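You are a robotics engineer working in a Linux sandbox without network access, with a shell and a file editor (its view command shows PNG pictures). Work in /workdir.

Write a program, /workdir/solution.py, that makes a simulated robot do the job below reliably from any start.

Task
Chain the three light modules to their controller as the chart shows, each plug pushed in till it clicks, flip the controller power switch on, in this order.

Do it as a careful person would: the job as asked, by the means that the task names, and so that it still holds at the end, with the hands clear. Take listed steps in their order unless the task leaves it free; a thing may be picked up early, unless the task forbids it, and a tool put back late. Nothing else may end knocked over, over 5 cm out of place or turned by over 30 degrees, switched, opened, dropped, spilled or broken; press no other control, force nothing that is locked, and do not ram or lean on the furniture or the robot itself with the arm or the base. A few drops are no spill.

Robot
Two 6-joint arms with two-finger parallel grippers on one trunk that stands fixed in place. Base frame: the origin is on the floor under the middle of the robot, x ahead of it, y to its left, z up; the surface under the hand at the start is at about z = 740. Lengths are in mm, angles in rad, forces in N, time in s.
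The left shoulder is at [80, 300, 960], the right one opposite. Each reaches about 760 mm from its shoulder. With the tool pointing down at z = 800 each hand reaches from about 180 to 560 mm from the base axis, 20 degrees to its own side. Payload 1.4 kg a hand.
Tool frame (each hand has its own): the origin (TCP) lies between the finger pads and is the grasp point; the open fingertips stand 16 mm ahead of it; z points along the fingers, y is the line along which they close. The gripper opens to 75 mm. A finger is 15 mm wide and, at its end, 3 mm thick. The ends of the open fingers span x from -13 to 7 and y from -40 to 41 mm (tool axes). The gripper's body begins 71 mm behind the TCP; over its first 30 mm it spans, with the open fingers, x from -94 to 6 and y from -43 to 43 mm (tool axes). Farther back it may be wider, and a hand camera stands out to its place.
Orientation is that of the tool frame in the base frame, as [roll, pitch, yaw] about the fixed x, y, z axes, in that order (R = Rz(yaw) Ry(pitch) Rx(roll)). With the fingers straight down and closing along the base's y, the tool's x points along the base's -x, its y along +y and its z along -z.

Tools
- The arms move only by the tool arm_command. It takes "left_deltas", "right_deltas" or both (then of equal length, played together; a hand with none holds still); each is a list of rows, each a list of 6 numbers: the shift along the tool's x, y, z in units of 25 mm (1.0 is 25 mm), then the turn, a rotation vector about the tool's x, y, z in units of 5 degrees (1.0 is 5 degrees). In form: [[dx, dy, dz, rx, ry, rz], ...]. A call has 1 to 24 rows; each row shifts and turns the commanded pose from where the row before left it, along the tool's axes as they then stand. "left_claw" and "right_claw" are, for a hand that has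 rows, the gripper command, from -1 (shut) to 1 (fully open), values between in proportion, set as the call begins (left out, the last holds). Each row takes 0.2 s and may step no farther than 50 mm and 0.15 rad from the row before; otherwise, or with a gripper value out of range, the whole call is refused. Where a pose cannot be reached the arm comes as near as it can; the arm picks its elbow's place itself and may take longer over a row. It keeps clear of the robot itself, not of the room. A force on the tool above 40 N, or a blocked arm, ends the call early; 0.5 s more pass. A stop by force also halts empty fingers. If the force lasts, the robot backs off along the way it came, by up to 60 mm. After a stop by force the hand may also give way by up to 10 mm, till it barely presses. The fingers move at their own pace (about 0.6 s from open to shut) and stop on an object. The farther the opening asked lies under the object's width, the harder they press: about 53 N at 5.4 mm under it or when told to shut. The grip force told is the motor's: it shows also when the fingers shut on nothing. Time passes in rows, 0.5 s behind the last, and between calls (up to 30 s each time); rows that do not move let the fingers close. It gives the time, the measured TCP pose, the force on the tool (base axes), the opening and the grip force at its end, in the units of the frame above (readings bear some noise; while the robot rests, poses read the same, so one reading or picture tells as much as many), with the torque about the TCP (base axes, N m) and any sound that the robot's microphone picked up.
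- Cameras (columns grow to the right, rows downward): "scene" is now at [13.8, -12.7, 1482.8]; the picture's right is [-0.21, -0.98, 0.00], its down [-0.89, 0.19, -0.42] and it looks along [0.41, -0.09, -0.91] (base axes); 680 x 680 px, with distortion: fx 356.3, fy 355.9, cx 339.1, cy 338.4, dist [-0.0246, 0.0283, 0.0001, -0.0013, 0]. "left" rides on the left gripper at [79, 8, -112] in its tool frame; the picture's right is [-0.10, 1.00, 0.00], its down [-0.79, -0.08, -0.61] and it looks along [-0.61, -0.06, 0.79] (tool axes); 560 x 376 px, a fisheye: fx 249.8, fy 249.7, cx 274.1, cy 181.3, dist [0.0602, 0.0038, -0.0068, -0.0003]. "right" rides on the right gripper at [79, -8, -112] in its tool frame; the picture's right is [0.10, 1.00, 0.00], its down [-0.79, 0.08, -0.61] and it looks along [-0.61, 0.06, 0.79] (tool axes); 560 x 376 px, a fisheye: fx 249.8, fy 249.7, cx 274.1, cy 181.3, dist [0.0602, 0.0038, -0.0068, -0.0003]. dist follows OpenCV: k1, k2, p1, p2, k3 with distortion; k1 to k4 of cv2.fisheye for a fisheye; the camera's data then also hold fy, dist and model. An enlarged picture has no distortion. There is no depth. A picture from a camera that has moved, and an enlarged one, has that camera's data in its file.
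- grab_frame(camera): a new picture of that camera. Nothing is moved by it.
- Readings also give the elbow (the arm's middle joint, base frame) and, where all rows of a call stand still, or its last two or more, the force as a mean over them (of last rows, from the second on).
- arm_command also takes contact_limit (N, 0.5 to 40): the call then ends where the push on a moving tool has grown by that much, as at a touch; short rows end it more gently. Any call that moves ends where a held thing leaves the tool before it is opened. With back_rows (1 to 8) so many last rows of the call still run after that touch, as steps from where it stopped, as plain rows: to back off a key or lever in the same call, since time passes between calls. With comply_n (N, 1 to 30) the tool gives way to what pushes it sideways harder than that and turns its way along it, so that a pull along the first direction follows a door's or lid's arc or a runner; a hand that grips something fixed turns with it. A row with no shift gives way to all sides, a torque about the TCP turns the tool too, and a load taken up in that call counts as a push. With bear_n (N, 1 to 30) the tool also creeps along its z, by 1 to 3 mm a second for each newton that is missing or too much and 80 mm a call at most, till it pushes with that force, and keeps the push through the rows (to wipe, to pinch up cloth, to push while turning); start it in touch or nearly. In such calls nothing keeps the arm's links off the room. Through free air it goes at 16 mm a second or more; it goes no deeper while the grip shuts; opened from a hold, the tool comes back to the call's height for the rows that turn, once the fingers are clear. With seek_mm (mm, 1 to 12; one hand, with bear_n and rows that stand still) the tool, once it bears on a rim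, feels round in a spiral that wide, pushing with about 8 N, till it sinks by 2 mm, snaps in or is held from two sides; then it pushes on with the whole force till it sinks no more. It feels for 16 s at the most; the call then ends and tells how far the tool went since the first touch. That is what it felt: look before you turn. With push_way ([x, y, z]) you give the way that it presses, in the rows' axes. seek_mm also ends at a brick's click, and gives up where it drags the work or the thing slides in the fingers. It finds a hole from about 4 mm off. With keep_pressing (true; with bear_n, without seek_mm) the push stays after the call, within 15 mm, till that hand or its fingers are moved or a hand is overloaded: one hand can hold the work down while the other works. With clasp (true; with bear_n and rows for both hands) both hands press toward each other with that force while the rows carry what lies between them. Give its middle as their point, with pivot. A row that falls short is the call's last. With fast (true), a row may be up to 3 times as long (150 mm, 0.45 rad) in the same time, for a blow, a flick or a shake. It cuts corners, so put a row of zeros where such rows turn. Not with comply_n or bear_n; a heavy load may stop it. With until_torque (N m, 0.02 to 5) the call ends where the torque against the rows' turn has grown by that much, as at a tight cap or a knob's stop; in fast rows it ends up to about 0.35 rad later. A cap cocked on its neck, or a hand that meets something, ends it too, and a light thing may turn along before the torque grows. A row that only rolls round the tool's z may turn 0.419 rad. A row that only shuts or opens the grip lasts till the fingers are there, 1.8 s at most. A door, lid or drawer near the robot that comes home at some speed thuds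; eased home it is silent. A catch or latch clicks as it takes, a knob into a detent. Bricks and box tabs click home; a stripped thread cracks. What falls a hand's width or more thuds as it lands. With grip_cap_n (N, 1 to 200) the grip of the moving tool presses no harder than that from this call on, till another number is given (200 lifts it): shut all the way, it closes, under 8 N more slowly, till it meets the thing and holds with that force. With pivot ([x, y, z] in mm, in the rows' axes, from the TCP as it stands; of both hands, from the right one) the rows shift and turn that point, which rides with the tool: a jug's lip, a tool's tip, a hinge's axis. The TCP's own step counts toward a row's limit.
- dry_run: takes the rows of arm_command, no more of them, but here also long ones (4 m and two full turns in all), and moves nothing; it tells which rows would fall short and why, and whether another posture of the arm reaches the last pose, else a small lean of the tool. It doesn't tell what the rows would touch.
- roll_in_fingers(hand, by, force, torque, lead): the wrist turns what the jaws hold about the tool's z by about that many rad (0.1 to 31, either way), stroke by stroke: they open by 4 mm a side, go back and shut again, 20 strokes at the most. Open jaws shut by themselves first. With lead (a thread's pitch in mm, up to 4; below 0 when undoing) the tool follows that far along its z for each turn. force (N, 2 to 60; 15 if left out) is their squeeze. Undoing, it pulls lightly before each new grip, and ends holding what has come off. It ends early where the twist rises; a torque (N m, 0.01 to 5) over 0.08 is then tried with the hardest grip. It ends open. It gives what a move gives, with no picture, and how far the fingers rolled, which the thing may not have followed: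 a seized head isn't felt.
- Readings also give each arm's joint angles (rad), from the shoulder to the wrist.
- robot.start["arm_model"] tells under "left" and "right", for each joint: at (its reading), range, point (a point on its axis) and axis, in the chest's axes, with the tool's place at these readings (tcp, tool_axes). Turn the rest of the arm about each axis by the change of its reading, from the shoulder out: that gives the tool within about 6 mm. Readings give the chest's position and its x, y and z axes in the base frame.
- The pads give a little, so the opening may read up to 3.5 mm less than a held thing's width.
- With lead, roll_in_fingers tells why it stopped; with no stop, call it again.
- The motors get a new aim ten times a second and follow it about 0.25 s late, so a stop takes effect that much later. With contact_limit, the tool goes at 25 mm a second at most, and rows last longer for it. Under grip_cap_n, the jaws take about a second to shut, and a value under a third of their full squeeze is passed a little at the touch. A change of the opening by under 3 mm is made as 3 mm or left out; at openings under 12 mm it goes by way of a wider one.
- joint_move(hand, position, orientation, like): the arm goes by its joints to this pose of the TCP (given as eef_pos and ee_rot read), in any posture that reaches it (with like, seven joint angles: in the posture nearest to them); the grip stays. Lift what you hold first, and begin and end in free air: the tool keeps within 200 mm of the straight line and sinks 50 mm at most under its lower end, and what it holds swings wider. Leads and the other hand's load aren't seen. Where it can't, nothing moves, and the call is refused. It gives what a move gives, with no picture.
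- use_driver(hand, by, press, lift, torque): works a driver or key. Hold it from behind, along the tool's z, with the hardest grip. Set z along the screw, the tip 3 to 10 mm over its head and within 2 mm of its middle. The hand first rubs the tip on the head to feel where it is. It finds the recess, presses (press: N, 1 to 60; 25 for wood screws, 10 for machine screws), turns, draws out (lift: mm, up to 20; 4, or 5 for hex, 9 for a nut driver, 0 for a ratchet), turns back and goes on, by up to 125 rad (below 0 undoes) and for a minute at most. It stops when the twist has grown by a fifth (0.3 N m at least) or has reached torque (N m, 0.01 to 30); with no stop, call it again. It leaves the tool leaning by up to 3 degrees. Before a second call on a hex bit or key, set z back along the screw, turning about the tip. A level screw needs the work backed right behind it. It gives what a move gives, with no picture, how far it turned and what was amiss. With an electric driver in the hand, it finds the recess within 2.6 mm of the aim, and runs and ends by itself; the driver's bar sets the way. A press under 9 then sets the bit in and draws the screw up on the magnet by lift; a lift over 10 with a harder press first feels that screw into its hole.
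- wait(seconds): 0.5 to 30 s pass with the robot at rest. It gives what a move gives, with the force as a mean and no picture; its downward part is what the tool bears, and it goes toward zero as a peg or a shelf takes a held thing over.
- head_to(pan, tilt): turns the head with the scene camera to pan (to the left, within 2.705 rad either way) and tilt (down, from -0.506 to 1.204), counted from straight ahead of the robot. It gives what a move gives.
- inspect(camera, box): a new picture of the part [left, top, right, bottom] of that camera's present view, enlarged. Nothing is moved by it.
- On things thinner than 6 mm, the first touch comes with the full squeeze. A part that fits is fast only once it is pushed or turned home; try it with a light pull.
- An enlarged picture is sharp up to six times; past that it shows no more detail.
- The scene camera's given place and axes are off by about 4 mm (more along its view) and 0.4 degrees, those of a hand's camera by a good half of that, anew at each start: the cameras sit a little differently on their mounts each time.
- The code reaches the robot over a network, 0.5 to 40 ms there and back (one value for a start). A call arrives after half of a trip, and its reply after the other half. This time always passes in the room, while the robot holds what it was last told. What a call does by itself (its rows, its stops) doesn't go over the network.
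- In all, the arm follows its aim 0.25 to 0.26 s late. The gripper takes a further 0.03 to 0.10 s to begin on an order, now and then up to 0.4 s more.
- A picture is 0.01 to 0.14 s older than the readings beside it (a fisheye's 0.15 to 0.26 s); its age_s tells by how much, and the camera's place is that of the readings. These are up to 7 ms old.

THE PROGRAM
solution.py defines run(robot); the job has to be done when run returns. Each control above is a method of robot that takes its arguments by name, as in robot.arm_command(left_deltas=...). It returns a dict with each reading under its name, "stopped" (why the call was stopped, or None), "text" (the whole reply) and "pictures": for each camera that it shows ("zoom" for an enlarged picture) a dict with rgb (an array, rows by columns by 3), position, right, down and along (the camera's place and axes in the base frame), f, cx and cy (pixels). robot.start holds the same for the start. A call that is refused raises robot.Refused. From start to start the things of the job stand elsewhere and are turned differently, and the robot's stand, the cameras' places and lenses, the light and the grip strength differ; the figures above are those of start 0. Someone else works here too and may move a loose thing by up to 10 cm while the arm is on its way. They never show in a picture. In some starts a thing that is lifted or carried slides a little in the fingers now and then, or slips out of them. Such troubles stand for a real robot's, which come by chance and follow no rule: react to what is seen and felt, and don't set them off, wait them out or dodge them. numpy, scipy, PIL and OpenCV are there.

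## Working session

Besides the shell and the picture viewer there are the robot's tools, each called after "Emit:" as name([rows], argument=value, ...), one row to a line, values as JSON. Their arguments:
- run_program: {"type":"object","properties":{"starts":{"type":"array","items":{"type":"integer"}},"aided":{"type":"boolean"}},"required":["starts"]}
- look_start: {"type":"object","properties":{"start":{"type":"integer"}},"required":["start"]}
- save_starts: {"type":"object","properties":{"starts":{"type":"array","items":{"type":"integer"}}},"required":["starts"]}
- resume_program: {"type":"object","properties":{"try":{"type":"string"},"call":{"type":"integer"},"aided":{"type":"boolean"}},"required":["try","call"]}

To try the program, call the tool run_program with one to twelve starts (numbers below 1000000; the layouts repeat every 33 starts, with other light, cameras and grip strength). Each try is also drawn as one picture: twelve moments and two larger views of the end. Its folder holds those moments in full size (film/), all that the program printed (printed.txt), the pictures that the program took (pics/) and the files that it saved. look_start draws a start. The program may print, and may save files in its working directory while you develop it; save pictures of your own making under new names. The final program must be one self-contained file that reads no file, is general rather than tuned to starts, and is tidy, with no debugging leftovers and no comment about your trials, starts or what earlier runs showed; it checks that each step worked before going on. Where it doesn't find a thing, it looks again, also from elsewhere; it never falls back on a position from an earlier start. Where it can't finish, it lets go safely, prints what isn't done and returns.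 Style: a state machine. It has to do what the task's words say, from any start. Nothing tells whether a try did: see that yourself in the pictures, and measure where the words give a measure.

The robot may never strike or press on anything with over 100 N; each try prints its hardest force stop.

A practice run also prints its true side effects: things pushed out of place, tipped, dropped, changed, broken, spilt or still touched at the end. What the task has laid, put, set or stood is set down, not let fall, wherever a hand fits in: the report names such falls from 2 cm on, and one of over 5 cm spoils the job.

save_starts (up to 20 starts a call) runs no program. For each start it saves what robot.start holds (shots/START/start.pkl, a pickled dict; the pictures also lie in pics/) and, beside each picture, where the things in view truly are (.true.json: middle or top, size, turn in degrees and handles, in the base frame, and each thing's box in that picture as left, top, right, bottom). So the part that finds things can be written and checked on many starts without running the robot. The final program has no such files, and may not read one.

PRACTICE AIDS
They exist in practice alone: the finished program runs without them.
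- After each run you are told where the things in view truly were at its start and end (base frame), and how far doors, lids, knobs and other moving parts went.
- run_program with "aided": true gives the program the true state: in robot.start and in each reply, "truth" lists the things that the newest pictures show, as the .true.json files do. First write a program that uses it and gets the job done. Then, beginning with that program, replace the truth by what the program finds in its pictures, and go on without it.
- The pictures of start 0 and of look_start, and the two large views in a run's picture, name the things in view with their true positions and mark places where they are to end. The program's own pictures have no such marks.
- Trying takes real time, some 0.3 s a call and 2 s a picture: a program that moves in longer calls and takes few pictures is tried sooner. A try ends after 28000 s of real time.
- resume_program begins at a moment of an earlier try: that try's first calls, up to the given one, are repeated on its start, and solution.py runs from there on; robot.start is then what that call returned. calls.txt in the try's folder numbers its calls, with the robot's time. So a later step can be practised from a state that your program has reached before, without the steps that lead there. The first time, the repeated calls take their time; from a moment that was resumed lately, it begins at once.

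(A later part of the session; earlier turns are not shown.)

```bash
cd /workdir; ls; cat mk; wc -l src/*.py; cat src/a_geom.py src/b_parts.py
```

```text
dev
mk
pics
runs
shots
solution.py
src
start0
v
#!/bin/bash
# ./mk = with debug lines; ./mk final = without
cd /workdir
if [ "$1" = final ]; then cat src/*.py | grep -v '#DBG$' | cat -s > /tmp/s.py; python3 dev/tidy.py /tmp/s.py > solution.py; else cat src/*.py > solution.py; fi
python3 -c "import ast;ast.parse(open('solution.py').read())" && wc -l solution.py
  226 src/a_geom.py
  263 src/b_parts.py
  172 src/c_arm.py
  233 src/d_plan.py
  310 src/e_job.py
 1204 total
"""Chains three light modules to their controller with three patch leads, then switches the controller on.

Lengths are in mm, angles in rad (degrees where a name says so), forces in N. Poses are 4 x 4 matrices.
Plug frame: origin in the middle of the body, x toward the tip, z toward the latch.
Rail frame: origin in the mouth of the LINE socket, x into the sockets, z up.
"""
import copy
import enum
import itertools
import math

import cv2
import numpy as np
from scipy import ndimage, sparse
from scipy.sparse.csgraph import dijkstra
from scipy.spatial.distance import cdist
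from scipy.spatial.transform import Rotation


# ---------------------------------------------------------------- geometry

def rotation(vector):
    return Rotation.from_rotvec(vector).as_matrix()


def rotvec(matrix):
    return Rotation.from_matrix(matrix[:3, :3]).as_rotvec()


def frame(axes, origin=(0, 0, 0)):
    pose = np.eye(4)
    pose[:3, :3], pose[:3, 3] = axes, origin
    return pose


def shift(x=0.0, y=0.0, z=0.0):
    return frame(np.eye(3), (x, y, z))


def turn(axis, degrees):
    i, j = {"x": (1, 2), "y": (2, 0), "z": (0, 1)}[axis]
    pose, c, s = np.eye(4), math.cos(math.radians(degrees)), math.sin(math.radians(degrees))
    pose[i, i], pose[i, j], pose[j, i], pose[j, j] = c, -s, s, c
    return pose


def inverse(pose):
    return frame(pose[:3, :3].T, -pose[:3, :3].T @ pose[:3, 3])


def apply(pose, points):
    return np.asarray(points, float) @ pose[:3, :3].T + pose[:3, 3]


def nudged(pose, twist, centre):
    """The pose turned about the centre by twist[:3] and shifted by twist[3:]."""
    axes = rotation(twist[:3])
    return frame(axes, centre - axes @ centre + twist[3:]) @ pose


def between(a, b, part):
    return frame(a[:3, :3] @ rotation(part * rotvec(inverse(a) @ b)), a[:3, 3] + part * (b[:3, 3] - a[:3, 3]))


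def norm(vectors):
    return np.linalg.norm(vectors, axis=-1)


def unit(vectors):
    return vectors / np.maximum(norm(vectors), 1e-9)[..., None]


def bearing(vector):
    return np.degrees(np.arctan2(vector[1], vector[0]))


def wrap(degrees):
    return (degrees + 180) % 360 - 180


def cuboid(xs, ys, zs):
    return np.array(list(itertools.product(xs, ys, zs)), float)


def tool(heading, lean):
    """Tool axes with the fingers down, leaning toward the heading (both in degrees) and closing across it."""
    return turn("z", heading) @ turn("y", 180 - lean)


class Setback(Exception):
    """A step did not work out; the bench has to be looked at anew."""


# ---------------------------------------------------------------- pictures

class Picture:
    def __init__(self, data):
        self.data = data
        self.rgb = data["rgb"]
        self.place = np.array(data["position"], float)
        self.axes = np.array([data["right"], data["down"], data["along"]], float)
        self.focal = np.array([data["f"], data.get("fy", data["f"])], float)
        self.centre = np.array([data["cx"], data["cy"]], float)
        self.size = np.array(self.rgb.shape[1::-1])

    def moved(self, motion):
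        right, down, along = self.axes @ motion[:3, :3].T
        return Picture(dict(self.data, position=apply(motion, self.place), right=right, down=down, along=along))

    def project(self, points):
        seen = (np.asarray(points, float) - self.place) @ self.axes.T
        flat, k = seen[..., :2] / np.maximum(seen[..., 2:], 1e-3), self.data.get("dist")
        radius = norm(flat)[..., None] + 1e-9
        if self.data.get("model") == "fisheye":
            angle = np.arctan(radius)
            flat = flat / radius * angle * np.polyval([*k[3::-1], 1], angle ** 2)
        elif k is not None:
            flat = flat * np.polyval([k[1], k[0], 1], radius ** 2)
        return flat * self.focal + self.centre

    def ray(self, pixels):
        """Viewing directions of pixels of an enlarged picture."""
        flat = (np.asarray(pixels, float) - self.centre) / self.focal
        return unit(np.concatenate([flat, np.ones_like(flat[..., :1])], -1) @ self.axes)

    def on_plane(self, pixels, plane):
        """Where the pixels' rays meet the xy plane of a frame."""
        rays, up = self.ray(pixels), plane[:3, 2]
        return self.place + rays * (((plane[:3, 3] - self.place) @ up) / (rays @ up))[..., None]

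    def scale(self, point):
        """Pixels to a millimetre at a point."""
        return self.focal[0] / norm(point - self.place)

    def holds(self, pixels, margin=0):
        return ((pixels >= margin) & (pixels <= self.size - 1 - margin)).all(-1)

    def covered(self, solids):
        """The pixels that convex solids, each given by its points, cover."""
        mask = np.zeros(self.rgb.shape[:2], np.uint8)
        for solid in solids:
            cv2.fillConvexPoly(mask, cv2.convexHull(np.clip(self.project(solid), -2e4, 2e4).round().astype(np.int32)), 1)
        return mask

    def box(self, points):
        """The square part of this view that holds the points."""
        pixels = self.project(points)
        half = min(np.ptp(pixels, axis=0).max() / 2, self.size.min() / 2 - 1)
        middle = np.clip((pixels.max(0) + pixels.min(0)) / 2, half, self.size - 1 - half)
        return [int(round(v)) for v in np.r_[middle - half, middle + half]]

    def box_round(self, point, half):
        return self.box(point + half * np.array([[1, 0], [-1, 0], [0, 1], [0, -1]]) @ self.axes[:2])


def colour_mask(rgb, colour):
    r, g, b = np.moveaxis(cv2.GaussianBlur(rgb.astype(np.float32), (0, 0), 0.7), -1, 0)
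    if colour == "yellow":
        return (np.minimum(r, g) - b > 0.35 * g + 8) & (g > 0.62 * r) & (g < 1.2 * r)
    if colour == "red":
        return r - np.maximum(g, b) > 0.38 * r + 8
    return (b - r > 0.38 * b + 8) & (b > 1.1 * g)


def colour_strength(rgb, colour):
    weights = {"yellow": (0.5, 0.5, -1), "red": (1, -0.5, -0.5), "blue": (-0.5, -0.5, 1), "grey": (1 / 3,) * 3}
    return cv2.GaussianBlur(rgb.astype(np.float32) @ np.float32(weights[colour]), (0, 0), 0.7)


def blobs(mask, least, most=np.inf):
    """Middles (column, row) of the mask's patches of a fitting area, the largest first."""
    _, _, stats, middles = cv2.connectedComponentsWithStats(mask.astype(np.uint8))
    areas = stats[1:, cv2.CC_STAT_AREA]
    return [middles[1 + i] for i in np.argsort(-areas) if least <= areas[i] <= most]


def disc(diameter):
    return cv2.getStructuringElement(cv2.MORPH_ELLIPSE, (diameter, diameter))


def rising_edges(image, pixels, normals, reach, floor):
    """The steepest rise of the image along each normal, and whether there is one."""
    step = max(0.25, reach / 24)
    offsets = np.arange(-reach - 1, reach + 1.01, step)
    lines = pixels[:, None] + normals[:, None] * offsets[:, None]
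    values = ndimage.map_coordinates(image, [lines[..., 1], lines[..., 0]], order=1, mode="nearest")
    slopes = ndimage.gaussian_filter1d(values, max(0.5, step) / step, axis=1, order=1, mode="nearest") / step
    best = np.clip((slopes * (1 - 0.3 * (offsets / (reach + 1)) ** 2)).argmax(1), 1, len(offsets) - 2)
    before, peak, after = (slopes[np.arange(len(best)), best + i] for i in (-1, 0, 1))
    offset = offsets[best] + step * np.clip((before - after) / 2 / np.minimum(before - 2 * peak + after, -1e-9), -1, 1)
    found = pixels + normals * offset[:, None]
    inside = ((found > 2) & (found < np.array(image.shape[::-1]) - 3)).all(1)
    return found, (peak > floor) & (abs(offset) < reach) & inside


def fit_edges(views, guess, centre, spread, reaches, twist=None):
    """Fits a model's edges to pictures, seeking them within each of the reaches in turn. Each view is
    (picture, image, edges), where edges(picture, pose) gives model points and the directions in which
    the image rises there. Gives the pose and the share of the points that fit."""
    twist = np.zeros(6) if twist is None else twist
    prior = np.diag(1 / np.repeat(spread, 3) ** 2)
    for reach in reaches:
        pose, matches, total = nudged(guess, twist, centre), [], 0
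        for picture, image, edges in views:
            points, normals = edges(picture, pose)
            span = max(2, reach * picture.scale(centre))
            found, ok = rising_edges(image, picture.project(apply(pose, points)), normals, span, 4)
            matches.append((picture, points[ok], found[ok], normals[ok], 0.4 * span))
            total += len(points)
        for _ in range(6):
            pose, matrix, vector, fitting = nudged(guess, twist, centre), prior.copy(), -prior @ twist, 0
            for picture, points, found, normals, scatter in matches:
                world = apply(pose, points)
                pixels = picture.project(world)
                slope = np.stack([((picture.project(world + e) - pixels) * normals).sum(1) * 100
                                  for e in np.eye(3) / 100], 1)
                jacobian = np.c_[np.cross(world - centre - twist[3:], slope), slope]
                miss = ((found - pixels) * normals).sum(1)
                weight = 1 / (1 + (miss / scatter) ** 2) ** 2 / scatter ** 2
                matrix += jacobian.T @ (jacobian * weight[:, None])
                vector += jacobian.T @ (weight * miss)
                fitting += (abs(miss) < scatter).sum()
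            twist = twist + np.linalg.solve(matrix, vector)
    return nudged(guess, twist, centre), fitting / max(total, 1)


# ---------------------------------------------------------------- the plugs

def rounded_box(half, radius):
    arc = np.linspace(0, np.pi / 2, 4)
    octant = [[np.cos(u) * np.cos(v), np.sin(u) * np.cos(v), np.sin(v)] for v in arc[:-1] for u in arc] + [[0, 0, 1]]
    return ((np.array(half) - radius + radius * np.array(octant)) * cuboid(*[(-1, 1)] * 3)[:, None]).reshape(-1, 3)


def cone(*rings):
    angles = np.arange(24) * np.pi / 12
    return np.array([[x, radius * np.cos(a), radius * np.sin(a)] for x, radius in rings for a in angles])


BODY = rounded_box((14, 8, 7), 1.95)
BOOT = cone((-14, 5.12), (-24.1, 3.13))
LATCH = cuboid((0, 12.9), (-2.85, 2.85), (5, 7.64))
CORD_END = cone((-24.1, 2.5), (-45, 4.5))
TIP = 27.0              # from the middle of the body to the end of the metal tip
HOME_DEPTH = 12.9       # how far the tip is in its socket after the click
CORD_RADIUS = 2.3
COLOURS = ("yellow", "blue", "red")


def hull(pixels):
    return cv2.convexHull(pixels.astype(np.float32), returnPoints=False).ravel()


def sides(polygon):
    """The sides of a convex polygon and their outward normals."""
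    side = np.roll(polygon, -1, 0) - polygon
    normals = unit(side[:, ::-1] * [1, -1])
    return side, normals * np.sign(((polygon - polygon.mean(0)) * normals).sum(1))[:, None]


class Shape:
    """A thing of one colour made of convex solids, the largest first. Hiding solids only cover its outline."""

    def __init__(self, solids, hiding=()):
        self.solids, self.hiding = list(solids), list(hiding)

    def outline(self, picture, pose):
        """Points on the outline, with inward normals."""
        parts = []
        for solid in self.solids + self.hiding:
            pixels = picture.project(apply(pose, solid))
            order = hull(pixels)
            parts.append((solid[order], pixels[order], *sides(pixels[order])))
        points, normals = [], []
        for k, (solid, polygon, side, outward) in enumerate(parts[:len(self.solids)]):
            length = np.r_[0, np.cumsum(norm(side))]
            along = np.arange(1.5, length[-1], 3)
            i = np.searchsorted(length, along) - 1
            part = ((along - length[i]) / norm(side)[i])[:, None]
            pixels, keep = polygon[i] + part * side[i], np.ones(len(i), bool)
            for _, other, _, other_outward in parts[:k] + parts[k + 1:]:
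                keep &= ((pixels[:, None] - other) * other_outward).sum(2).max(1) > 1
            points.append((solid[i] * (1 - part) + np.roll(solid, -1, 0)[i] * part)[keep])
            normals.append(-outward[i][keep])
        return np.vstack(points), np.vstack(normals)

    def centred(self, picture, colour, guess, reach):
        """The guess shifted across the view, by up to reach, onto the best fitting coloured patch."""
        pixels = picture.project(apply(guess, self.solids[0]))
        corner = np.floor(pixels.min(0) - 0.12 * np.ptp(pixels, axis=0))
        template = np.full(np.ceil(1.24 * np.ptp(pixels, axis=0)).astype(int)[::-1] + 1, -0.5, np.float32)
        cv2.fillConvexPoly(template, np.round(pixels[hull(pixels)] - corner).astype(np.int32), 1)
        middle, pad = guess[:3, 3], max(template.shape)
        score = cv2.matchTemplate(np.pad(colour_mask(picture.rgb, colour).astype(np.float32), pad), template, cv2.TM_CCORR)
        moves = np.moveaxis(np.indices(score.shape)[::-1], 0, -1) - pad - corner
        score[norm(moves) > reach * picture.scale(middle)] = -1
        move = moves[np.unravel_index(score.argmax(), score.shape)]
        return frame(guess[:3, :3], picture.place + norm(middle - picture.place) * picture.ray(picture.project(middle) + move))

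    def fit(self, picture, colour, guess, reach, spread=(0.1, 10)):
        guess = self.centred(picture, colour, guess, reach)
        view = (picture, colour_strength(picture.rgb, colour), self.outline)
        return fit_edges([view], guess, guess[:3, 3], spread, (1.8, 1.2, 0.7, 0.4, 0.25, 0.25))


PLUG = Shape([BODY, BOOT, LATCH], [CORD_END])
ROCKER = Shape([rounded_box((17, 10, 2.5), 1.9)])


# ---------------------------------------------------------------- the rail

LINKS = ((0, -115), (-205, -315), (-405, -515))     # y of the sockets LINE - A IN, A OUT - B IN, B OUT - C IN
LAST_SOCKET = -605
LABELS = (-160, -360, -560)                         # y of the yellow labels A, B and C
LABEL_Z = 5.9
BENCH_Z = -36.0
BENCH_EDGE = -226.0
BENCH_HEIGHT = 740.0
SWITCH = shift(49, 60, 43.2) @ turn("y", 7)         # the rocker when it is off

# Rectangles on the faces as (right, left, bottom, top), from the middle of their socket or label.
MOUTH, SURROUND, LABEL = (-6.5, 6.5, -4.5, 4.5), (-10.6, 10.6, -8.7, 8.7), (-13.07, 13.07, -9.25, 21.05)
WORD_LINE = ((13.2, 15, 17.5, 26.8), (4.8, 6.6, 17.5, 26.8), (1.2, 2.8, 17.5, 26.8), (-5.1, -3.5, 17.5, 26.8),
             (-9, -7.2, 17.5, 26.8))
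WORD_IN = ((4.5, 7, 17.8, 28.5), (0.5, 2.8, 17.8, 28.5), (-6.35, -4.2, 17.8, 28.5))
WORD_OUT = ((1.2, 3.6, 20, 28.1), (-5.3, -2.9, 20, 28.1), (-2.4, 0.7, 17.9, 19.85), (-11.7, -9.3, 17.9, 28.1))


def rail_model():
    """Points on the edges of the sockets, labels and letters, and the direction in which it gets brighter there."""
    outs, ins = [y for y, _ in LINKS[1:]] + [LAST_SOCKET], [y for _, y in LINKS]
    dark = [(y, MOUTH) for y in [0] + ins + outs] + [(0, stroke) for stroke in WORD_LINE]
    light = [*itertools.product(ins, WORD_IN + (SURROUND,)), *itertools.product(outs, WORD_OUT + (SURROUND,)),
             *itertools.product(LABELS, [LABEL])]
    rows = []
    for outward, rectangles in ((1, dark), (-1, light)):
        for y, (right, left, bottom, top) in rectangles:
            ys, zs = (np.linspace(a + 0.6, b - 0.6, int((b - a) / 1.7) + 2) for a, b in ((right, left), (bottom, top)))
            rows += [[0, y + edge, z, 0, side * outward, 0] for edge, side in ((right, -1), (left, 1)) for z in zs]
            rows += [[0, y + a, edge, 0, 0, side * outward] for edge, side in ((bottom, -1), (top, 1)) for a in ys]
    return np.hsplit(np.array(rows, float), 2)


RAIL_POINTS, RAIL_RISES = rail_model()


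def rail_view(picture, hiding):
    """A picture of the rail, made ready for fit_edges. The hiding solids stand before the rail."""
    hidden = cv2.dilate(picture.covered(hiding), disc(7))

    def edges(_, pose):
        pixels = picture.project(apply(pose, RAIL_POINTS))
        seen = picture.holds(pixels, 4)
        seen[seen] = hidden[tuple(pixels[seen].round().astype(int).T[::-1])] == 0
        points, rises, pixels = RAIL_POINTS[seen], RAIL_RISES[seen], pixels[seen]
        along = picture.project(apply(pose, points + np.cross(rises, [0.5, 0, 0]))) - pixels
        across = picture.project(apply(pose, points + rises / 2)) - pixels
        normals = unit(along[:, ::-1] * [1, -1])
        return points, normals * np.sign((across * normals).sum(1))[:, None]

    return picture, colour_strength(picture.rgb, "grey"), edges


def search_rail(view, guess, centre, reach):
    """Twists about the centre, across the view by up to reach, that lay the rail's edges on the picture; the best first."""
    picture, grey, edges = view
    span = int(reach * picture.scale(centre))
    slopes = np.stack([np.pad(cv2.Sobel(cv2.GaussianBlur(grey, (0, 0), 2), -1, *order) / 8, span + 1)
                       for order in ((1, 0), (0, 1))], -1)
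    sight, trials = unit(centre - picture.place), []
    for roll, farther in itertools.product(np.radians(np.arange(-6, 6.1, 1.5)), (-12, -6, 0, 6, 12)):
        twist = np.r_[sight * roll, sight * farther]
        pose = nudged(guess, twist, centre)
        points, normals = edges(picture, pose)
        score = np.zeros((span + 1, span + 1))
        for (u, v), normal in zip(picture.project(apply(pose, points[::2])).round().astype(int) + 1, normals[::2]):
            score += np.clip(slopes[v:v + 2 * span + 1:2, u:u + 2 * span + 1:2] @ normal, -4, 4)
        move, point = 2 * np.array(np.unravel_index(score.argmax(), score.shape))[::-1] - span, centre + twist[3:]
        twist[3:] = picture.place + norm(point - picture.place) * picture.ray(picture.project(point) + move) - centre
        trials.append((score.max(), twist))
    return [twist for _, twist in sorted(trials, key=lambda trial: -trial[0])]


def fit_rail(pictures, guess, centre, spread, reach=0, hiding=()):
    """The rail's pose and the share of its edges that fit. Where the guess fits badly, it is sought within reach."""
    views, reaches = [rail_view(picture, hiding) for picture in pictures], (3, 2, 1.5, 1, 0.6, 0.4, 0.3)
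    fits = [fit_edges(views, guess, centre, spread, reaches)]
    if reach and fits[0][1] < 0.7:
        fits += [fit_edges(views, guess, centre, spread, reaches, twist) for twist in search_rail(views[0], guess, centre, reach)[:4]]
    return max(fits, key=lambda fit: fit[1])


# ---------------------------------------------------------------- the bench from above

class TopView:
    """Pictures drawn onto the xy plane of a frame, one pixel a millimetre: rows run along x, columns along y."""

    def __init__(self, pictures, plane, xs, ys):
        self.plane, self.corner = plane, np.array([xs[0], ys[0]], float)
        grid = np.stack(np.meshgrid(np.arange(*xs), np.arange(*ys), [0], indexing="ij"), -1)[:, :, 0]
        self.rgb = np.zeros(grid.shape, np.uint8)
        for picture in pictures:
            pixels = picture.project(apply(plane, grid)).astype(np.float32)
            seen = picture.holds(pixels)
            self.rgb[seen] = cv2.remap(picture.rgb, pixels, None, cv2.INTER_LINEAR)[seen]

    def blobs(self, mask, least, most=np.inf):
        return [middle[::-1] + self.corner for middle in blobs(mask, least, most)]

    def sample(self, image, points):
        cells = np.moveaxis(np.asarray(points)[..., :2] - self.corner, -1, 0)
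        return ndimage.map_coordinates(image.astype(np.float32), cells, order=1, mode="nearest")


def find_rail(pictures):
    """The rail's pose from its three labels, or None."""
    height = BENCH_HEIGHT - BENCH_Z
    view = TopView(pictures, shift(z=height + LABEL_Z), (300, 750), (-750, 550))
    yellow = cv2.morphologyEx(colour_mask(view.rgb, "yellow").astype(np.uint8), cv2.MORPH_CLOSE, disc(11))
    trials = []
    for a, b, c in itertools.permutations(view.blobs(cv2.morphologyEx(yellow, cv2.MORPH_OPEN, disc(9)), 200, 1100), 3):
        heading = bearing(a - c) - 90
        if abs(norm(a - c) - (LABELS[0] - LABELS[2])) < 20 and norm(a + c - 2 * b) < 16 and abs(heading) < 30:
            middle = np.r_[(a + b + c) / 3, height]
            trials.append(fit_rail(pictures, shift(*middle) @ turn("z", heading) @ shift(y=-LABELS[1]), middle, (0.002, 2)))
    rail, share = max(trials, key=lambda trial: trial[1], default=(None, 0))
    return rail if share > 0.35 else None


class Lead:
    """A lead as a top view shows it: plugs as (x, y, heading in degrees) and the cord's line, in the rail frame."""

    def __init__(self, view, colour):
        self.view, self.colour = view, colour
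        patches, _ = ndimage.label(colour_mask(view.rgb, colour), np.ones((3, 3)))
        self.mask = (patches > 0) & (np.bincount(patches.ravel())[patches] > 40)
        self.points = np.argwhere(self.mask)[::5] + view.corner
        bodies = cv2.morphologyEx(self.mask.astype(np.uint8), cv2.MORPH_OPEN, disc(11))
        self.plugs = [np.r_[middle, self.heading(middle)] for middle in view.blobs(bodies, 150)]

    def heading(self, middle):
        angles = np.radians(np.arange(0, 360, 2))
        rays = middle - np.c_[np.cos(angles), np.sin(angles)][:, None] * np.arange(10, 36)[:, None]
        cover = ndimage.gaussian_filter1d(self.view.sample(self.mask, rays).mean(1), 2, mode="wrap")
        return wrap(np.degrees(angles[cover.argmax()]))

    def cord(self, start, end):
        """The cord's line between two points, a point each millimetre; it bridges what other things hide."""
        cost = 1 + 60 * (1 - cv2.GaussianBlur(self.mask.astype(np.float32), (0, 0), 1.5)) ** 4
        index = np.arange(cost.size).reshape(cost.shape)
        pairs = [(index[:-1], index[1:], 1), (index[:, :-1], index[:, 1:], 1),
                 (index[:-1, :-1], index[1:, 1:], 2 ** 0.5), (index[:-1, 1:], index[1:, :-1], 2 ** 0.5)]
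        a, b, length = (np.concatenate([np.broadcast_to(pair[i], pair[0].shape).ravel() for pair in pairs]) for i in range(3))
        graph = sparse.csr_matrix((length * (cost.flat[a] + cost.flat[b]), (a, b)), (cost.size, cost.size))
        first, last = (index[tuple(np.clip(np.round(p[:2] - self.view.corner), 0, np.array(cost.shape) - 1).astype(int))]
                       for p in (start, end))
        _, previous = dijkstra(graph, directed=False, indices=last, return_predecessors=True)
        path = [first]
        while path[-1] != last:
            path.append(previous[path[-1]])
        line = ndimage.gaussian_filter1d(np.c_[np.unravel_index(path, cost.shape)] + self.view.corner, 3, axis=0, mode="nearest")
        along = np.r_[0, np.cumsum(norm(np.diff(line, axis=0)))]
        return np.stack([np.interp(np.arange(along[-1] + 1), along, line[:, i]) for i in range(2)], 1)


def read_chart(picture):
    """The leads' colours from the controller outward, as the thin arcs on the white chart show them, or None."""
    paleness = cv2.medianBlur(picture.rgb.min(2), 31)
    thin = np.array([cv2.morphologyEx(colour_strength(picture.rgb, colour), cv2.MORPH_TOPHAT, disc(11)) for colour in COLOURS])
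    drawn = (paleness > 0.75 * paleness.max()) & (thin.max(0) > 35)
    arcs = [blobs(drawn & (thin.argmax(0) == i), 120) for i in range(len(COLOURS))]
    if not all(arcs):
        return None
    order = np.argsort([found[0][0] for found in arcs])
    a, b, c = (arcs[i][0] for i in order)
    return [COLOURS[i] for i in order] if norm(a + c - 2 * b) < 0.2 * norm(c - a) else None


def find_cord(picture, colour, line, plane, reach):
    """The shift in the plane, by up to reach, that lays the line best on the cord, and the share that then lies on it."""
    low, high = np.floor(line.min(0)) - reach - 5, np.ceil(line.max(0)) + reach + 5
    view = TopView([picture], plane, *zip(low, high))
    mask = colour_mask(view.rgb, colour)
    moves = cuboid(*[np.arange(-reach, reach + 1)] * 2, [0])[:, :2]
    score = view.sample(cv2.GaussianBlur(mask.astype(np.float32), (0, 0), 2), line + moves[:, None]).mean(1)
    move = moves[(score * (1 - 0.15 * (norm(moves) / reach) ** 2)).argmax()]
    return move, view.sample(mask, line + move).mean()
```

```bash
cd /workdir; cat src/c_arm.py src/d_plan.py
```

```text
# ---------------------------------------------------------------- the arms

STIFFNESS = np.array([80, 80, 80, 10, 10, 10]) * 1000.0     # of the joints, N mm / rad
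PARK = np.array([-1.1, 0.2, 1.85, 1.1, 1.57, 0.0])          # joint angles that leave the bench in plain view
JOINT_MARGIN = 0.08
ELBOW_LEAST = 0.6
FULL_OPENING = 75.0
FINGER = ((-6, 3.5, 16), (-30, 10, -9), (-73, 32, -42))     # sections of a finger: front edge, thickness, z


class Kinematics:
    def __init__(self, model, chest):
        self.used = [i for i, axis in enumerate(model["axis"]) if np.any(axis)]
        self.rest = np.array(model["at"], float)[self.used]
        self.points = apply(chest, np.array(model["point"])[self.used])
        self.axes = unit(np.array(model["axis"], float)[self.used]) @ chest[:3, :3].T
        self.low, self.high = (np.array(model["range"], float)[self.used] + [JOINT_MARGIN, -JOINT_MARGIN]).T
        self.low[2] = ELBOW_LEAST
        self.tool = chest @ frame(Rotation.from_matrix(np.transpose(model["tool_axes"])).as_matrix(), model["tcp"])
        wrist = self.points[5] + self.axes[5] * ((self.points[4] - self.points[5]) @ self.axes[5])
        self.wrist = apply(inverse(self.tool), wrist)
        self.shoulder = self.points[1] - self.points[0]
        self.links = norm(np.diff([*self.points[1:4], wrist], axis=0))
        self.rest_angles = self.angles(self.tool)
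        self.senses = np.sign(self.angles(self.forward(self.rest + 0.1)[0]) - self.rest_angles)

    def forward(self, joints):
        """The tool's pose and its Jacobian (shift, then turn)."""
        pose, axes, points = np.eye(4), [], []
        for point, axis, turned in zip(self.points, self.axes, rotation(self.axes * (joints - self.rest)[:, None])):
            axes.append(pose[:3, :3] @ axis)
            points.append(apply(pose, point))
            pose = pose @ frame(turned, point - turned @ point)
        pose = pose @ self.tool
        return pose, np.c_[np.cross(axes, pose[:3, 3] - points), axes].T

    def inverse(self, goal, joints):
        for _ in range(30):
            pose, jacobian = self.forward(joints)
            miss = np.r_[goal[:3, 3] - pose[:3, 3], rotvec(goal[:3, :3] @ pose[:3, :3].T)]
            if norm(miss[:3]) < 1e-2 and norm(miss[3:]) < 1e-4:
                return joints
            step = np.linalg.lstsq(jacobian, miss, rcond=None)[0]
            joints = joints + step * min(1, 0.5 / abs(step).max())
        return None

    def angles(self, goal):
        """The arm's angles for a pose in closed form, with the elbow up, each from a zero of its own."""
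        upper, fore, hand = self.links
        x, y, z = goal[:3, :3] @ self.wrist + goal[:3, 3] - self.points[0]
        base = math.atan2(y, x)
        c, s = math.cos(base), math.sin(base)
        axes = np.array([[c, s, 0], [-s, c, 0], [0, 0, 1]]) @ goal[:3, :3]
        pitch = math.atan2(axes[0, 2], axes[2, 2]) % (2 * math.pi)
        out = math.hypot(x, y) - self.shoulder[0] - hand * math.sin(pitch)
        up = z - self.shoulder[2] - hand * math.cos(pitch)
        elbow = math.acos(max(-1, min(1, (out ** 2 + up ** 2 - upper ** 2 - fore ** 2) / (2 * upper * fore))))
        lift = math.atan2(out, up) - math.atan2(fore * math.sin(elbow), upper + fore * math.cos(elbow))
        return np.array([base, lift, elbow, pitch - lift - elbow, math.asin(axes[1, 2]), math.atan2(axes[1, 0], axes[1, 1])])

    def posture(self, goal):
        return self.rest + self.senses * (self.angles(goal) - self.rest_angles)

    def reaches(self, poses):
        """Whether the joints keep clear of their limits at all the poses."""
        return all(((joints > self.low) & (joints < self.high)).all() for joints in map(self.posture, poses))


class Hand:
    def __init__(self, robot, side):
        self.robot, self.side, self.reply = robot, side, robot.start
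        chest = frame(Rotation.from_matrix(np.transpose(robot.start["chest axes"])).as_matrix(), robot.start["chest position"])
        self.arm = Kinematics(robot.start["arm_model"][side], chest)
        self.aim, self.lag = self.pose, np.eye(4)
        self.camera = Picture(robot.start["pictures"][side]).moved(inverse(self.pose))
        self.parked = False

    def reading(self, name):
        return self.reply[f"{self.side}_{name}"]

    @property
    def pose(self):
        return frame(Rotation.from_euler("xyz", self.reading("ee_rot")).as_matrix(), self.reading("eef_pos"))

    @property
    def joints(self):
        return np.array(self.reading("joint angles"), float)[self.arm.used]

    def fingers(self):
        """The fingers as convex solids in the tool frame."""
        half = self.reading("opening") / 2
        sections = [cuboid((front, 6.5), (half - 0.3, half + thick), [z]) for front, thick, z in FINGER]
        finger = [np.vstack(pair) for pair in zip(sections, sections[1:])]
        return finger + [solid * [1, -1, 1] for solid in finger]

    def heard_click(self):
        sounds = [line for line in self.reply["text"].splitlines() if line.startswith("heard")]
        return any("snap" in sound or "click" in sound for sound in sounds)

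    def follow(self, poses, opening=None):
        """Sends the aim through the poses, one a row. Gives False if the arm was stopped or fell short."""
        self.parked = False
        claw = {} if opening is None else {f"{self.side}_claw": 2 * opening / FULL_OPENING - 1}
        for first in range(0, len(poses), 24):
            rows = []
            for pose in poses[first:first + 24]:
                step, self.aim = inverse(self.aim) @ pose, pose
                rows.append(np.r_[step[:3, 3] / 25, np.degrees(rotvec(step)) / 5].tolist())
            self.reply = self.robot.arm_command(**{f"{self.side}_deltas": rows}, **claw)
            if self.reply["stopped"] or "out of reach" in self.reply["text"]:
                self.aim = self.pose
                return False
        return True

    @staticmethod
    def rows(path, step, least=1):
        """Poses along path(0..1), no farther apart than the step and a row's largest turn."""
        count = least
        while True:
            poses = [path(part) for part in np.linspace(0, 1, count + 1)]
            steps = [inverse(a) @ b for a, b in zip(poses, poses[1:])]
            excess = max(max(norm(s[:3, 3]) / step, norm(rotvec(s)) / 0.14) for s in steps)
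            if excess <= 1:
                return poses[1:]
            count = int(np.ceil(count * excess))

    def line(self, *goals, step=30):
        poses = [self.aim]
        for goal in goals:
            start = poses[-1]
            poses += self.rows(lambda part: between(start, goal, part), step)
        return self.follow(poses[1:] + poses[-1:])

    def swing(self, joints, step=45, opening=None):
        """Goes by the joints to a posture."""
        self.lag = np.eye(4)
        start = self.arm.inverse(self.aim, self.joints)
        start = self.joints if start is None else start
        path = lambda part: self.arm.forward(start + (joints - start) * (1 - np.cos(np.pi * part)) / 2)[0]
        return self.follow(self.rows(path, step), opening)

    def approach(self, goal, way, run=20):
        """Comes to a pose along a way. Friction leaves the joints behind by about as much at each such
        approach, so the aim is set off by what the last one lacked."""
        aim = goal @ self.lag
        arrived = self.line(*[shift(*-back * way) @ aim for back in np.linspace(run, 0, 5)], step=12)
        self.lag = inverse(self.pose) @ self.aim
        return arrived

    def set_opening(self, opening):
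        self.follow([self.aim] * 3, opening)

    def press(self, pose, point, way, force):
        """From a pose, presses at a point along a way, with a force that rises and falls again. The soft joints
        are led ahead by what that force bends them, so that the tool keeps its attitude."""
        offset = self.pose @ inverse(self.arm.forward(self.joints)[0])
        joints = self.arm.inverse(inverse(offset) @ pose, self.joints)
        lead = self.arm.forward(joints)[1].T @ np.r_[way, np.cross(point - pose[:3, 3], way)] * force / STIFFNESS
        path = lambda part: offset @ self.arm.forward(joints + part * lead)[0]
        rise = self.rows(path, 45, least=5)
        return self.follow(self.rows(lambda part: between(self.aim, pose, part), 45) + rise + rise[-1:] * 3 + rise[-2::-1] + [pose])

    def look(self, point, half):
        return self.inspect(self.camera.moved(self.pose).box_round(point, half))

    def look_at(self, points):
        return self.inspect(self.camera.moved(self.pose).box(points))

    def inspect(self, box):
        return Picture(self.robot.inspect(camera=self.side, box=box)["pictures"]["zoom"])


# ---------------------------------------------------------------- planning, in the bench frame (the rail frame at bench level)

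PLUG_GRASP = shift(-9.5, 0, 10.5) @ tool(0, 38)       # the tool in the plug frame
PLUG_Z = 7.0
HANG = 190.0            # from the middle of the cord to the tips
SPREAD = 38.0           # from the middle line of a laid lead to each plug
CARRY_CLEARANCE = 42.0
RAIL_TOP = 88.0
BENCH_SPAN = (-790, 290)


def gripper_points():
    corners = np.array([[6.5, 14, 16], [-6, 14, 16], [-53, 25, -33], [-73, 43, -42], [-94, 43, -71], [-94, 43, -110]])
    edge = np.vstack([np.linspace(a, b, 5) for a, b in zip(corners, corners[1:])])
    rest = [[6, 43, -71], [6, 30, -35], [94, 23, -97], [94, 23, -127]]
    return np.vstack([edge, rest]) * np.array([[[1, 1, 1]], [[1, -1, 1]]])


GRIPPER = gripper_points().reshape(-1, 3)


def clears_rail(pose, margin=10.0, top=RAIL_TOP):
    x, _, z = apply(pose, GRIPPER).T
    return not np.any((x > -margin) & (z < top + margin))


def direction(degrees):
    return np.array([math.cos(math.radians(degrees)), math.sin(math.radians(degrees))])


class Spot:
    """A place to lay a lead: the point between its tips, the way they face, and how unwelcome the place is."""

    def __init__(self, tips, facing, cost=0.0, spread=SPREAD):
        self.tips, self.facing, self.cost, self.spread = np.array(tips, float), facing, cost, spread

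    def places(self, behind, across):
        return self.tips + cuboid(behind, across, [0])[:, :2] @ [-direction(self.facing), direction(self.facing + 90)]

    def plugs(self):
        return self.places(np.arange(5, 55, 8), (-self.spread, self.spread))

    def whole(self):
        return self.places(np.arange(0, HANG, 8), (-self.spread, 0, self.spread))

    def hold(self):
        return Hold(self.places([HANG - 8], [0])[0], self.facing, HANG)


class Hold:
    """A point to pinch a cord at, the side to which the latches will face when it hangs, and how far it will hang."""

    def __init__(self, point, facing, hang, cost=0.0, line=None):
        self.point, self.facing, self.hang, self.cost, self.line = point, facing, hang, cost, line


def spots_before(y, spread=SPREAD):
    """Spots from which plugs can be taken to the sockets round y."""
    return [Spot([-25 - 0.6 * abs(facing), y + aside], facing, 0.6 * abs(aside) + 1.5 * abs(facing), spread)
            for aside in (0, -25, 25, -50, 50) for facing in (0, -15, 15, -30, 30)]


def spare_spots():
    ys = np.arange(*BENCH_SPAN, 35)
    spots = [Spot([-25, y], 0) for y in ys] + [Spot([-135, y], facing, 15) for y in ys for facing in (90, -90)]
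    return [spot for spot in spots if BENCH_SPAN[0] < spot.whole()[:, 1].min() and spot.whole()[:, 1].max() < BENCH_SPAN[1]]


class Carry:
    """One hand's way of lifting a lead by its cord and laying it down on a spot, latches up."""

    LEAN_COSTS = {12: 0, 0: 5, -15: 15, 24: 20, 36: 60}

    def __init__(self, hand, bench, link, hold, side, lean):
        self.hand, self.bench, self.link, self.hold = hand, bench, link, hold
        self.heading, self.lean = hold.facing + side, lean
        self.cost = hold.cost + self.LEAN_COSTS[lean]
        self.shoulder = apply(inverse(bench), hand.arm.points[0])[:2]
        self.grasp = self.pose(hold.point, 0, self.heading, 0)
        self.lift = self.transit = self.lay = None

    def pose(self, point, height, heading, bank):
        """The fingertips at a point; the tool banks away from the shoulder about the cord, for reach."""
        bank *= math.sin(math.radians(bearing(point - self.shoulder) - heading))
        return (self.bench @ shift(*point, height) @ turn("z", heading) @ turn("x", bank) @ tool(0, self.lean)
                @ shift(-min(6, max(-6, self.lean / 4)), 0, -16))

    def can_grasp(self):
        return self.hand.arm.reaches([self.grasp, shift(z=70) @ self.grasp]) and clears_rail(inverse(self.bench) @ self.grasp)

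    def price(self, spot, bank):
        return self.cost + spot.cost + 0.3 * bank

    def routed(self, spot, bank):
        """A copy with the lift, the transit and the laying down laid out; None if the arm cannot follow them."""
        hang, ahead, least = self.hold.hang, direction(spot.facing), wrap(spot.facing - self.hold.facing)
        top, heading = hang + CARRY_CLEARANCE, self.heading + least
        if not self.hand.arm.reaches([self.pose(spot.tips, hang - 8, heading, bank)]):
            return None
        first, last = np.minimum(self.hold.point, [-90, np.inf]), spot.tips - 45 * ahead
        carry = copy.copy(self)
        carry.cost = self.price(spot, bank)
        carry.spot, carry.bank = spot, bank  #DBG
        carry.lift = [self.pose(self.hold.point, 40, self.heading, 0), self.pose(first, top, self.heading, bank)]
        carry.lay = [self.pose(spot.tips - 35 * ahead, hang + 8, heading, bank)]
        carry.lay += [self.pose(spot.tips - (hang - 8) * math.sin(a) * ahead, 14 + (hang - 22) * math.cos(a), heading,
                                bank * (0.5 + 0.5 * math.cos(a))) for a in np.linspace(0, math.pi / 2, 7)]
        for swing in (least, least - math.copysign(360, least)):
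            carry.transit = [self.pose(first + part * (last - first), top, self.heading + part * swing, bank)
                             for part in np.linspace(0, 1, 7)[1:]]
            if self.hand.arm.reaches(carry.transit + carry.lift + carry.lay + [between(*carry.lift, 0.5)]):
                return carry if clears_rail(inverse(self.bench) @ carry.lay[-1]) else None
        return None


class Link:
    """A lead and the two sockets that it is to join."""

    def __init__(self, colour, sockets):
        self.colour, self.sockets, self.open = colour, sockets, list(sockets)
        self.spots = spots_before(np.mean(sockets))
        self.zone = Spot([0, np.mean(sockets)], 0, spread=(sockets[0] - sockets[1]) / 2).whole()


class Pick:
    """A plug to be taken from the bench to a socket."""

    def __init__(self, hand, link, plug, socket):
        self.hand, self.link, self.plug, self.socket = hand, link, plug, socket


def gap(points, others):
    return cdist(points, others).min() if len(others) else np.inf


class Planner:
    """Chooses the next thing to do from one look at the bench."""

    NO_WAY = 400.0

    def __init__(self, hands, bench, links, pictures):
        self.hands, self.bench, self.links = hands, bench, links
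        view = TopView(pictures, bench @ shift(z=PLUG_Z), (-270, 0), (BENCH_SPAN[0] - 60, BENCH_SPAN[1] + 60))
        self.leads = {link: Lead(view, link.colour) for link in links}
        self.loose = [link for link in links if len(link.open) == 2]

    def others(self, link, among):
        return np.vstack([np.empty((0, 2))] + [self.leads[other].points for other in among if other is not link])

    def plugs(self, link):
        """The link's plugs that lie on the bench, from left to right."""
        return sorted((plug for plug in self.leads[link].plugs if plug[0] < -15), key=lambda plug: -plug[1])

    def pick(self, link, plug, socket):
        x, y, heading = plug
        pose = shift(x, y, PLUG_Z) @ turn("z", heading) @ shift(3)
        fingers = apply(pose, cuboid((-10, 0, 10), (-18, -12, 12, 18), [0]))[:, :2]
        if abs(heading) > 70 or abs(y - socket) > 130 or not clears_rail(pose @ PLUG_GRASP, 5) \
                or gap(fingers, self.others(link, self.links)) < 4:
            return None
        stations = [pose, shift(z=90) @ pose] + [shift(depth - TIP, socket, -BENCH_Z) for depth in (-35, HOME_DEPTH)]
        for hand in sorted(self.hands, key=lambda hand: norm(hand.arm.points[0] - apply(self.bench, [0, socket, 0]))):
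            if hand.arm.reaches([self.bench @ station @ PLUG_GRASP for station in stations]):
                return Pick(hand, link, self.bench @ pose, socket)
        return None

    def next_pick(self):
        for link in sorted(self.links, key=lambda link: len(link.open)):
            plugs = self.plugs(link)
            if link.open and len(plugs) == len(link.open) \
                    and (link not in self.loose or gap(link.zone, self.others(link, self.loose)) > 10):
                picks = [self.pick(link, plug, socket) for plug, socket in zip(plugs, link.open)]
                if all(picks):
                    return max(picks, key=lambda pick: pick.plug[0, 3])
        return None

    def holds(self, link):
        lead, others, holds = self.leads[link], self.others(link, self.links), []
        if len(lead.plugs) != 2:
            return holds
        line = lead.cord(*lead.plugs)
        headings = np.unwrap(bearing(ndimage.gaussian_filter1d(line, 6, axis=0, order=1, mode="nearest").T), period=360)
        inward = math.copysign(90, headings[-20] - headings[20])
        for aside in range(-60, 61, 15):
            i = len(line) // 2 + aside
            if 50 < i < len(line) - 50 and lead.view.sample(lead.mask, line[i - 8:i + 9]).min() > 0.5:
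                fingers = apply(shift(*line[i]) @ turn("z", headings[i]), cuboid((-8, 0, 8), (-15, -7, 7, 15), [0]))[:, :2]
                room, overhang = gap(fingers, others), max(0, BENCH_EDGE + 10 - line[i, 0])
                if room > 4 and overhang < 25:
                    cost = 1.5 * abs(aside) + 4 * max(0, 18 - room) + 4 * overhang
                    holds.append(Hold(line[i], headings[i] + inward, HANG + abs(aside), cost, line[i - 50:i + 50]))
        return holds

    def free(self, link, spots):
        others = self.others(link, self.links)
        return [spot for spot in spots if gap(spot.whole(), others) > 12 and gap(spot.plugs(), others) > 25]

    def grasps(self, link, holds):
        ways = itertools.product(self.hands, [self.bench], [link], holds, (90, -90), Carry.LEAN_COSTS)
        return [carry for carry in itertools.starmap(Carry, ways) if carry.can_grasp()]

    @staticmethod
    def carry(grasps, spots):
        """The most welcome carry from one of the grasps to one of the spots, or None."""
        options = sorted(itertools.product(grasps, spots, (0, 25, 45, 60)), key=lambda option: Carry.price(*option))
        return next(filter(None, itertools.starmap(Carry.routed, options)), None)

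    def next_carry(self):
        """Brings a lead before its sockets; failing that, out of another's way or nearer to them."""
        grasps = {link: self.grasps(link, self.holds(link)) for link in self.loose}
        direct = [self.carry(grasps[link], self.free(link, link.spots)) for link in self.loose
                  if gap(link.zone, self.others(link, self.loose)) > 10]
        if any(direct):
            return min(filter(None, direct), key=lambda carry: carry.cost)
        detours = [detour for link in self.loose for detour in self.detours(link, grasps[link])]
        return min(detours, key=lambda detour: detour[0], default=(0, None))[1]

    def detours(self, link, grasps):
        def price(carry):
            return carry.cost if carry else self.NO_WAY

        hindered = [other for other in self.loose if other is not link and gap(other.zone, self.leads[link].points) < 30]
        freed = any(gap(other.zone, self.others(link, set(self.loose) - {other})) > 10 for other in hindered)
        expected = gap(link.zone, self.others(link, self.loose)) > 10
        saved = price(self.carry(grasps, link.spots))
        for spot in self.free(link, spare_spots()) if hindered or expected else []:
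            first = self.carry(grasps, [spot]) if expected or all(
                gap(other.zone, spot.whole()) > 35 for other in self.loose if other is not link) else None
            if first:
                second = self.carry(self.grasps(link, [spot.hold()]), link.spots)
                yield first.cost + price(second) - saved + (0 if freed or expected and second else self.NO_WAY), first
```

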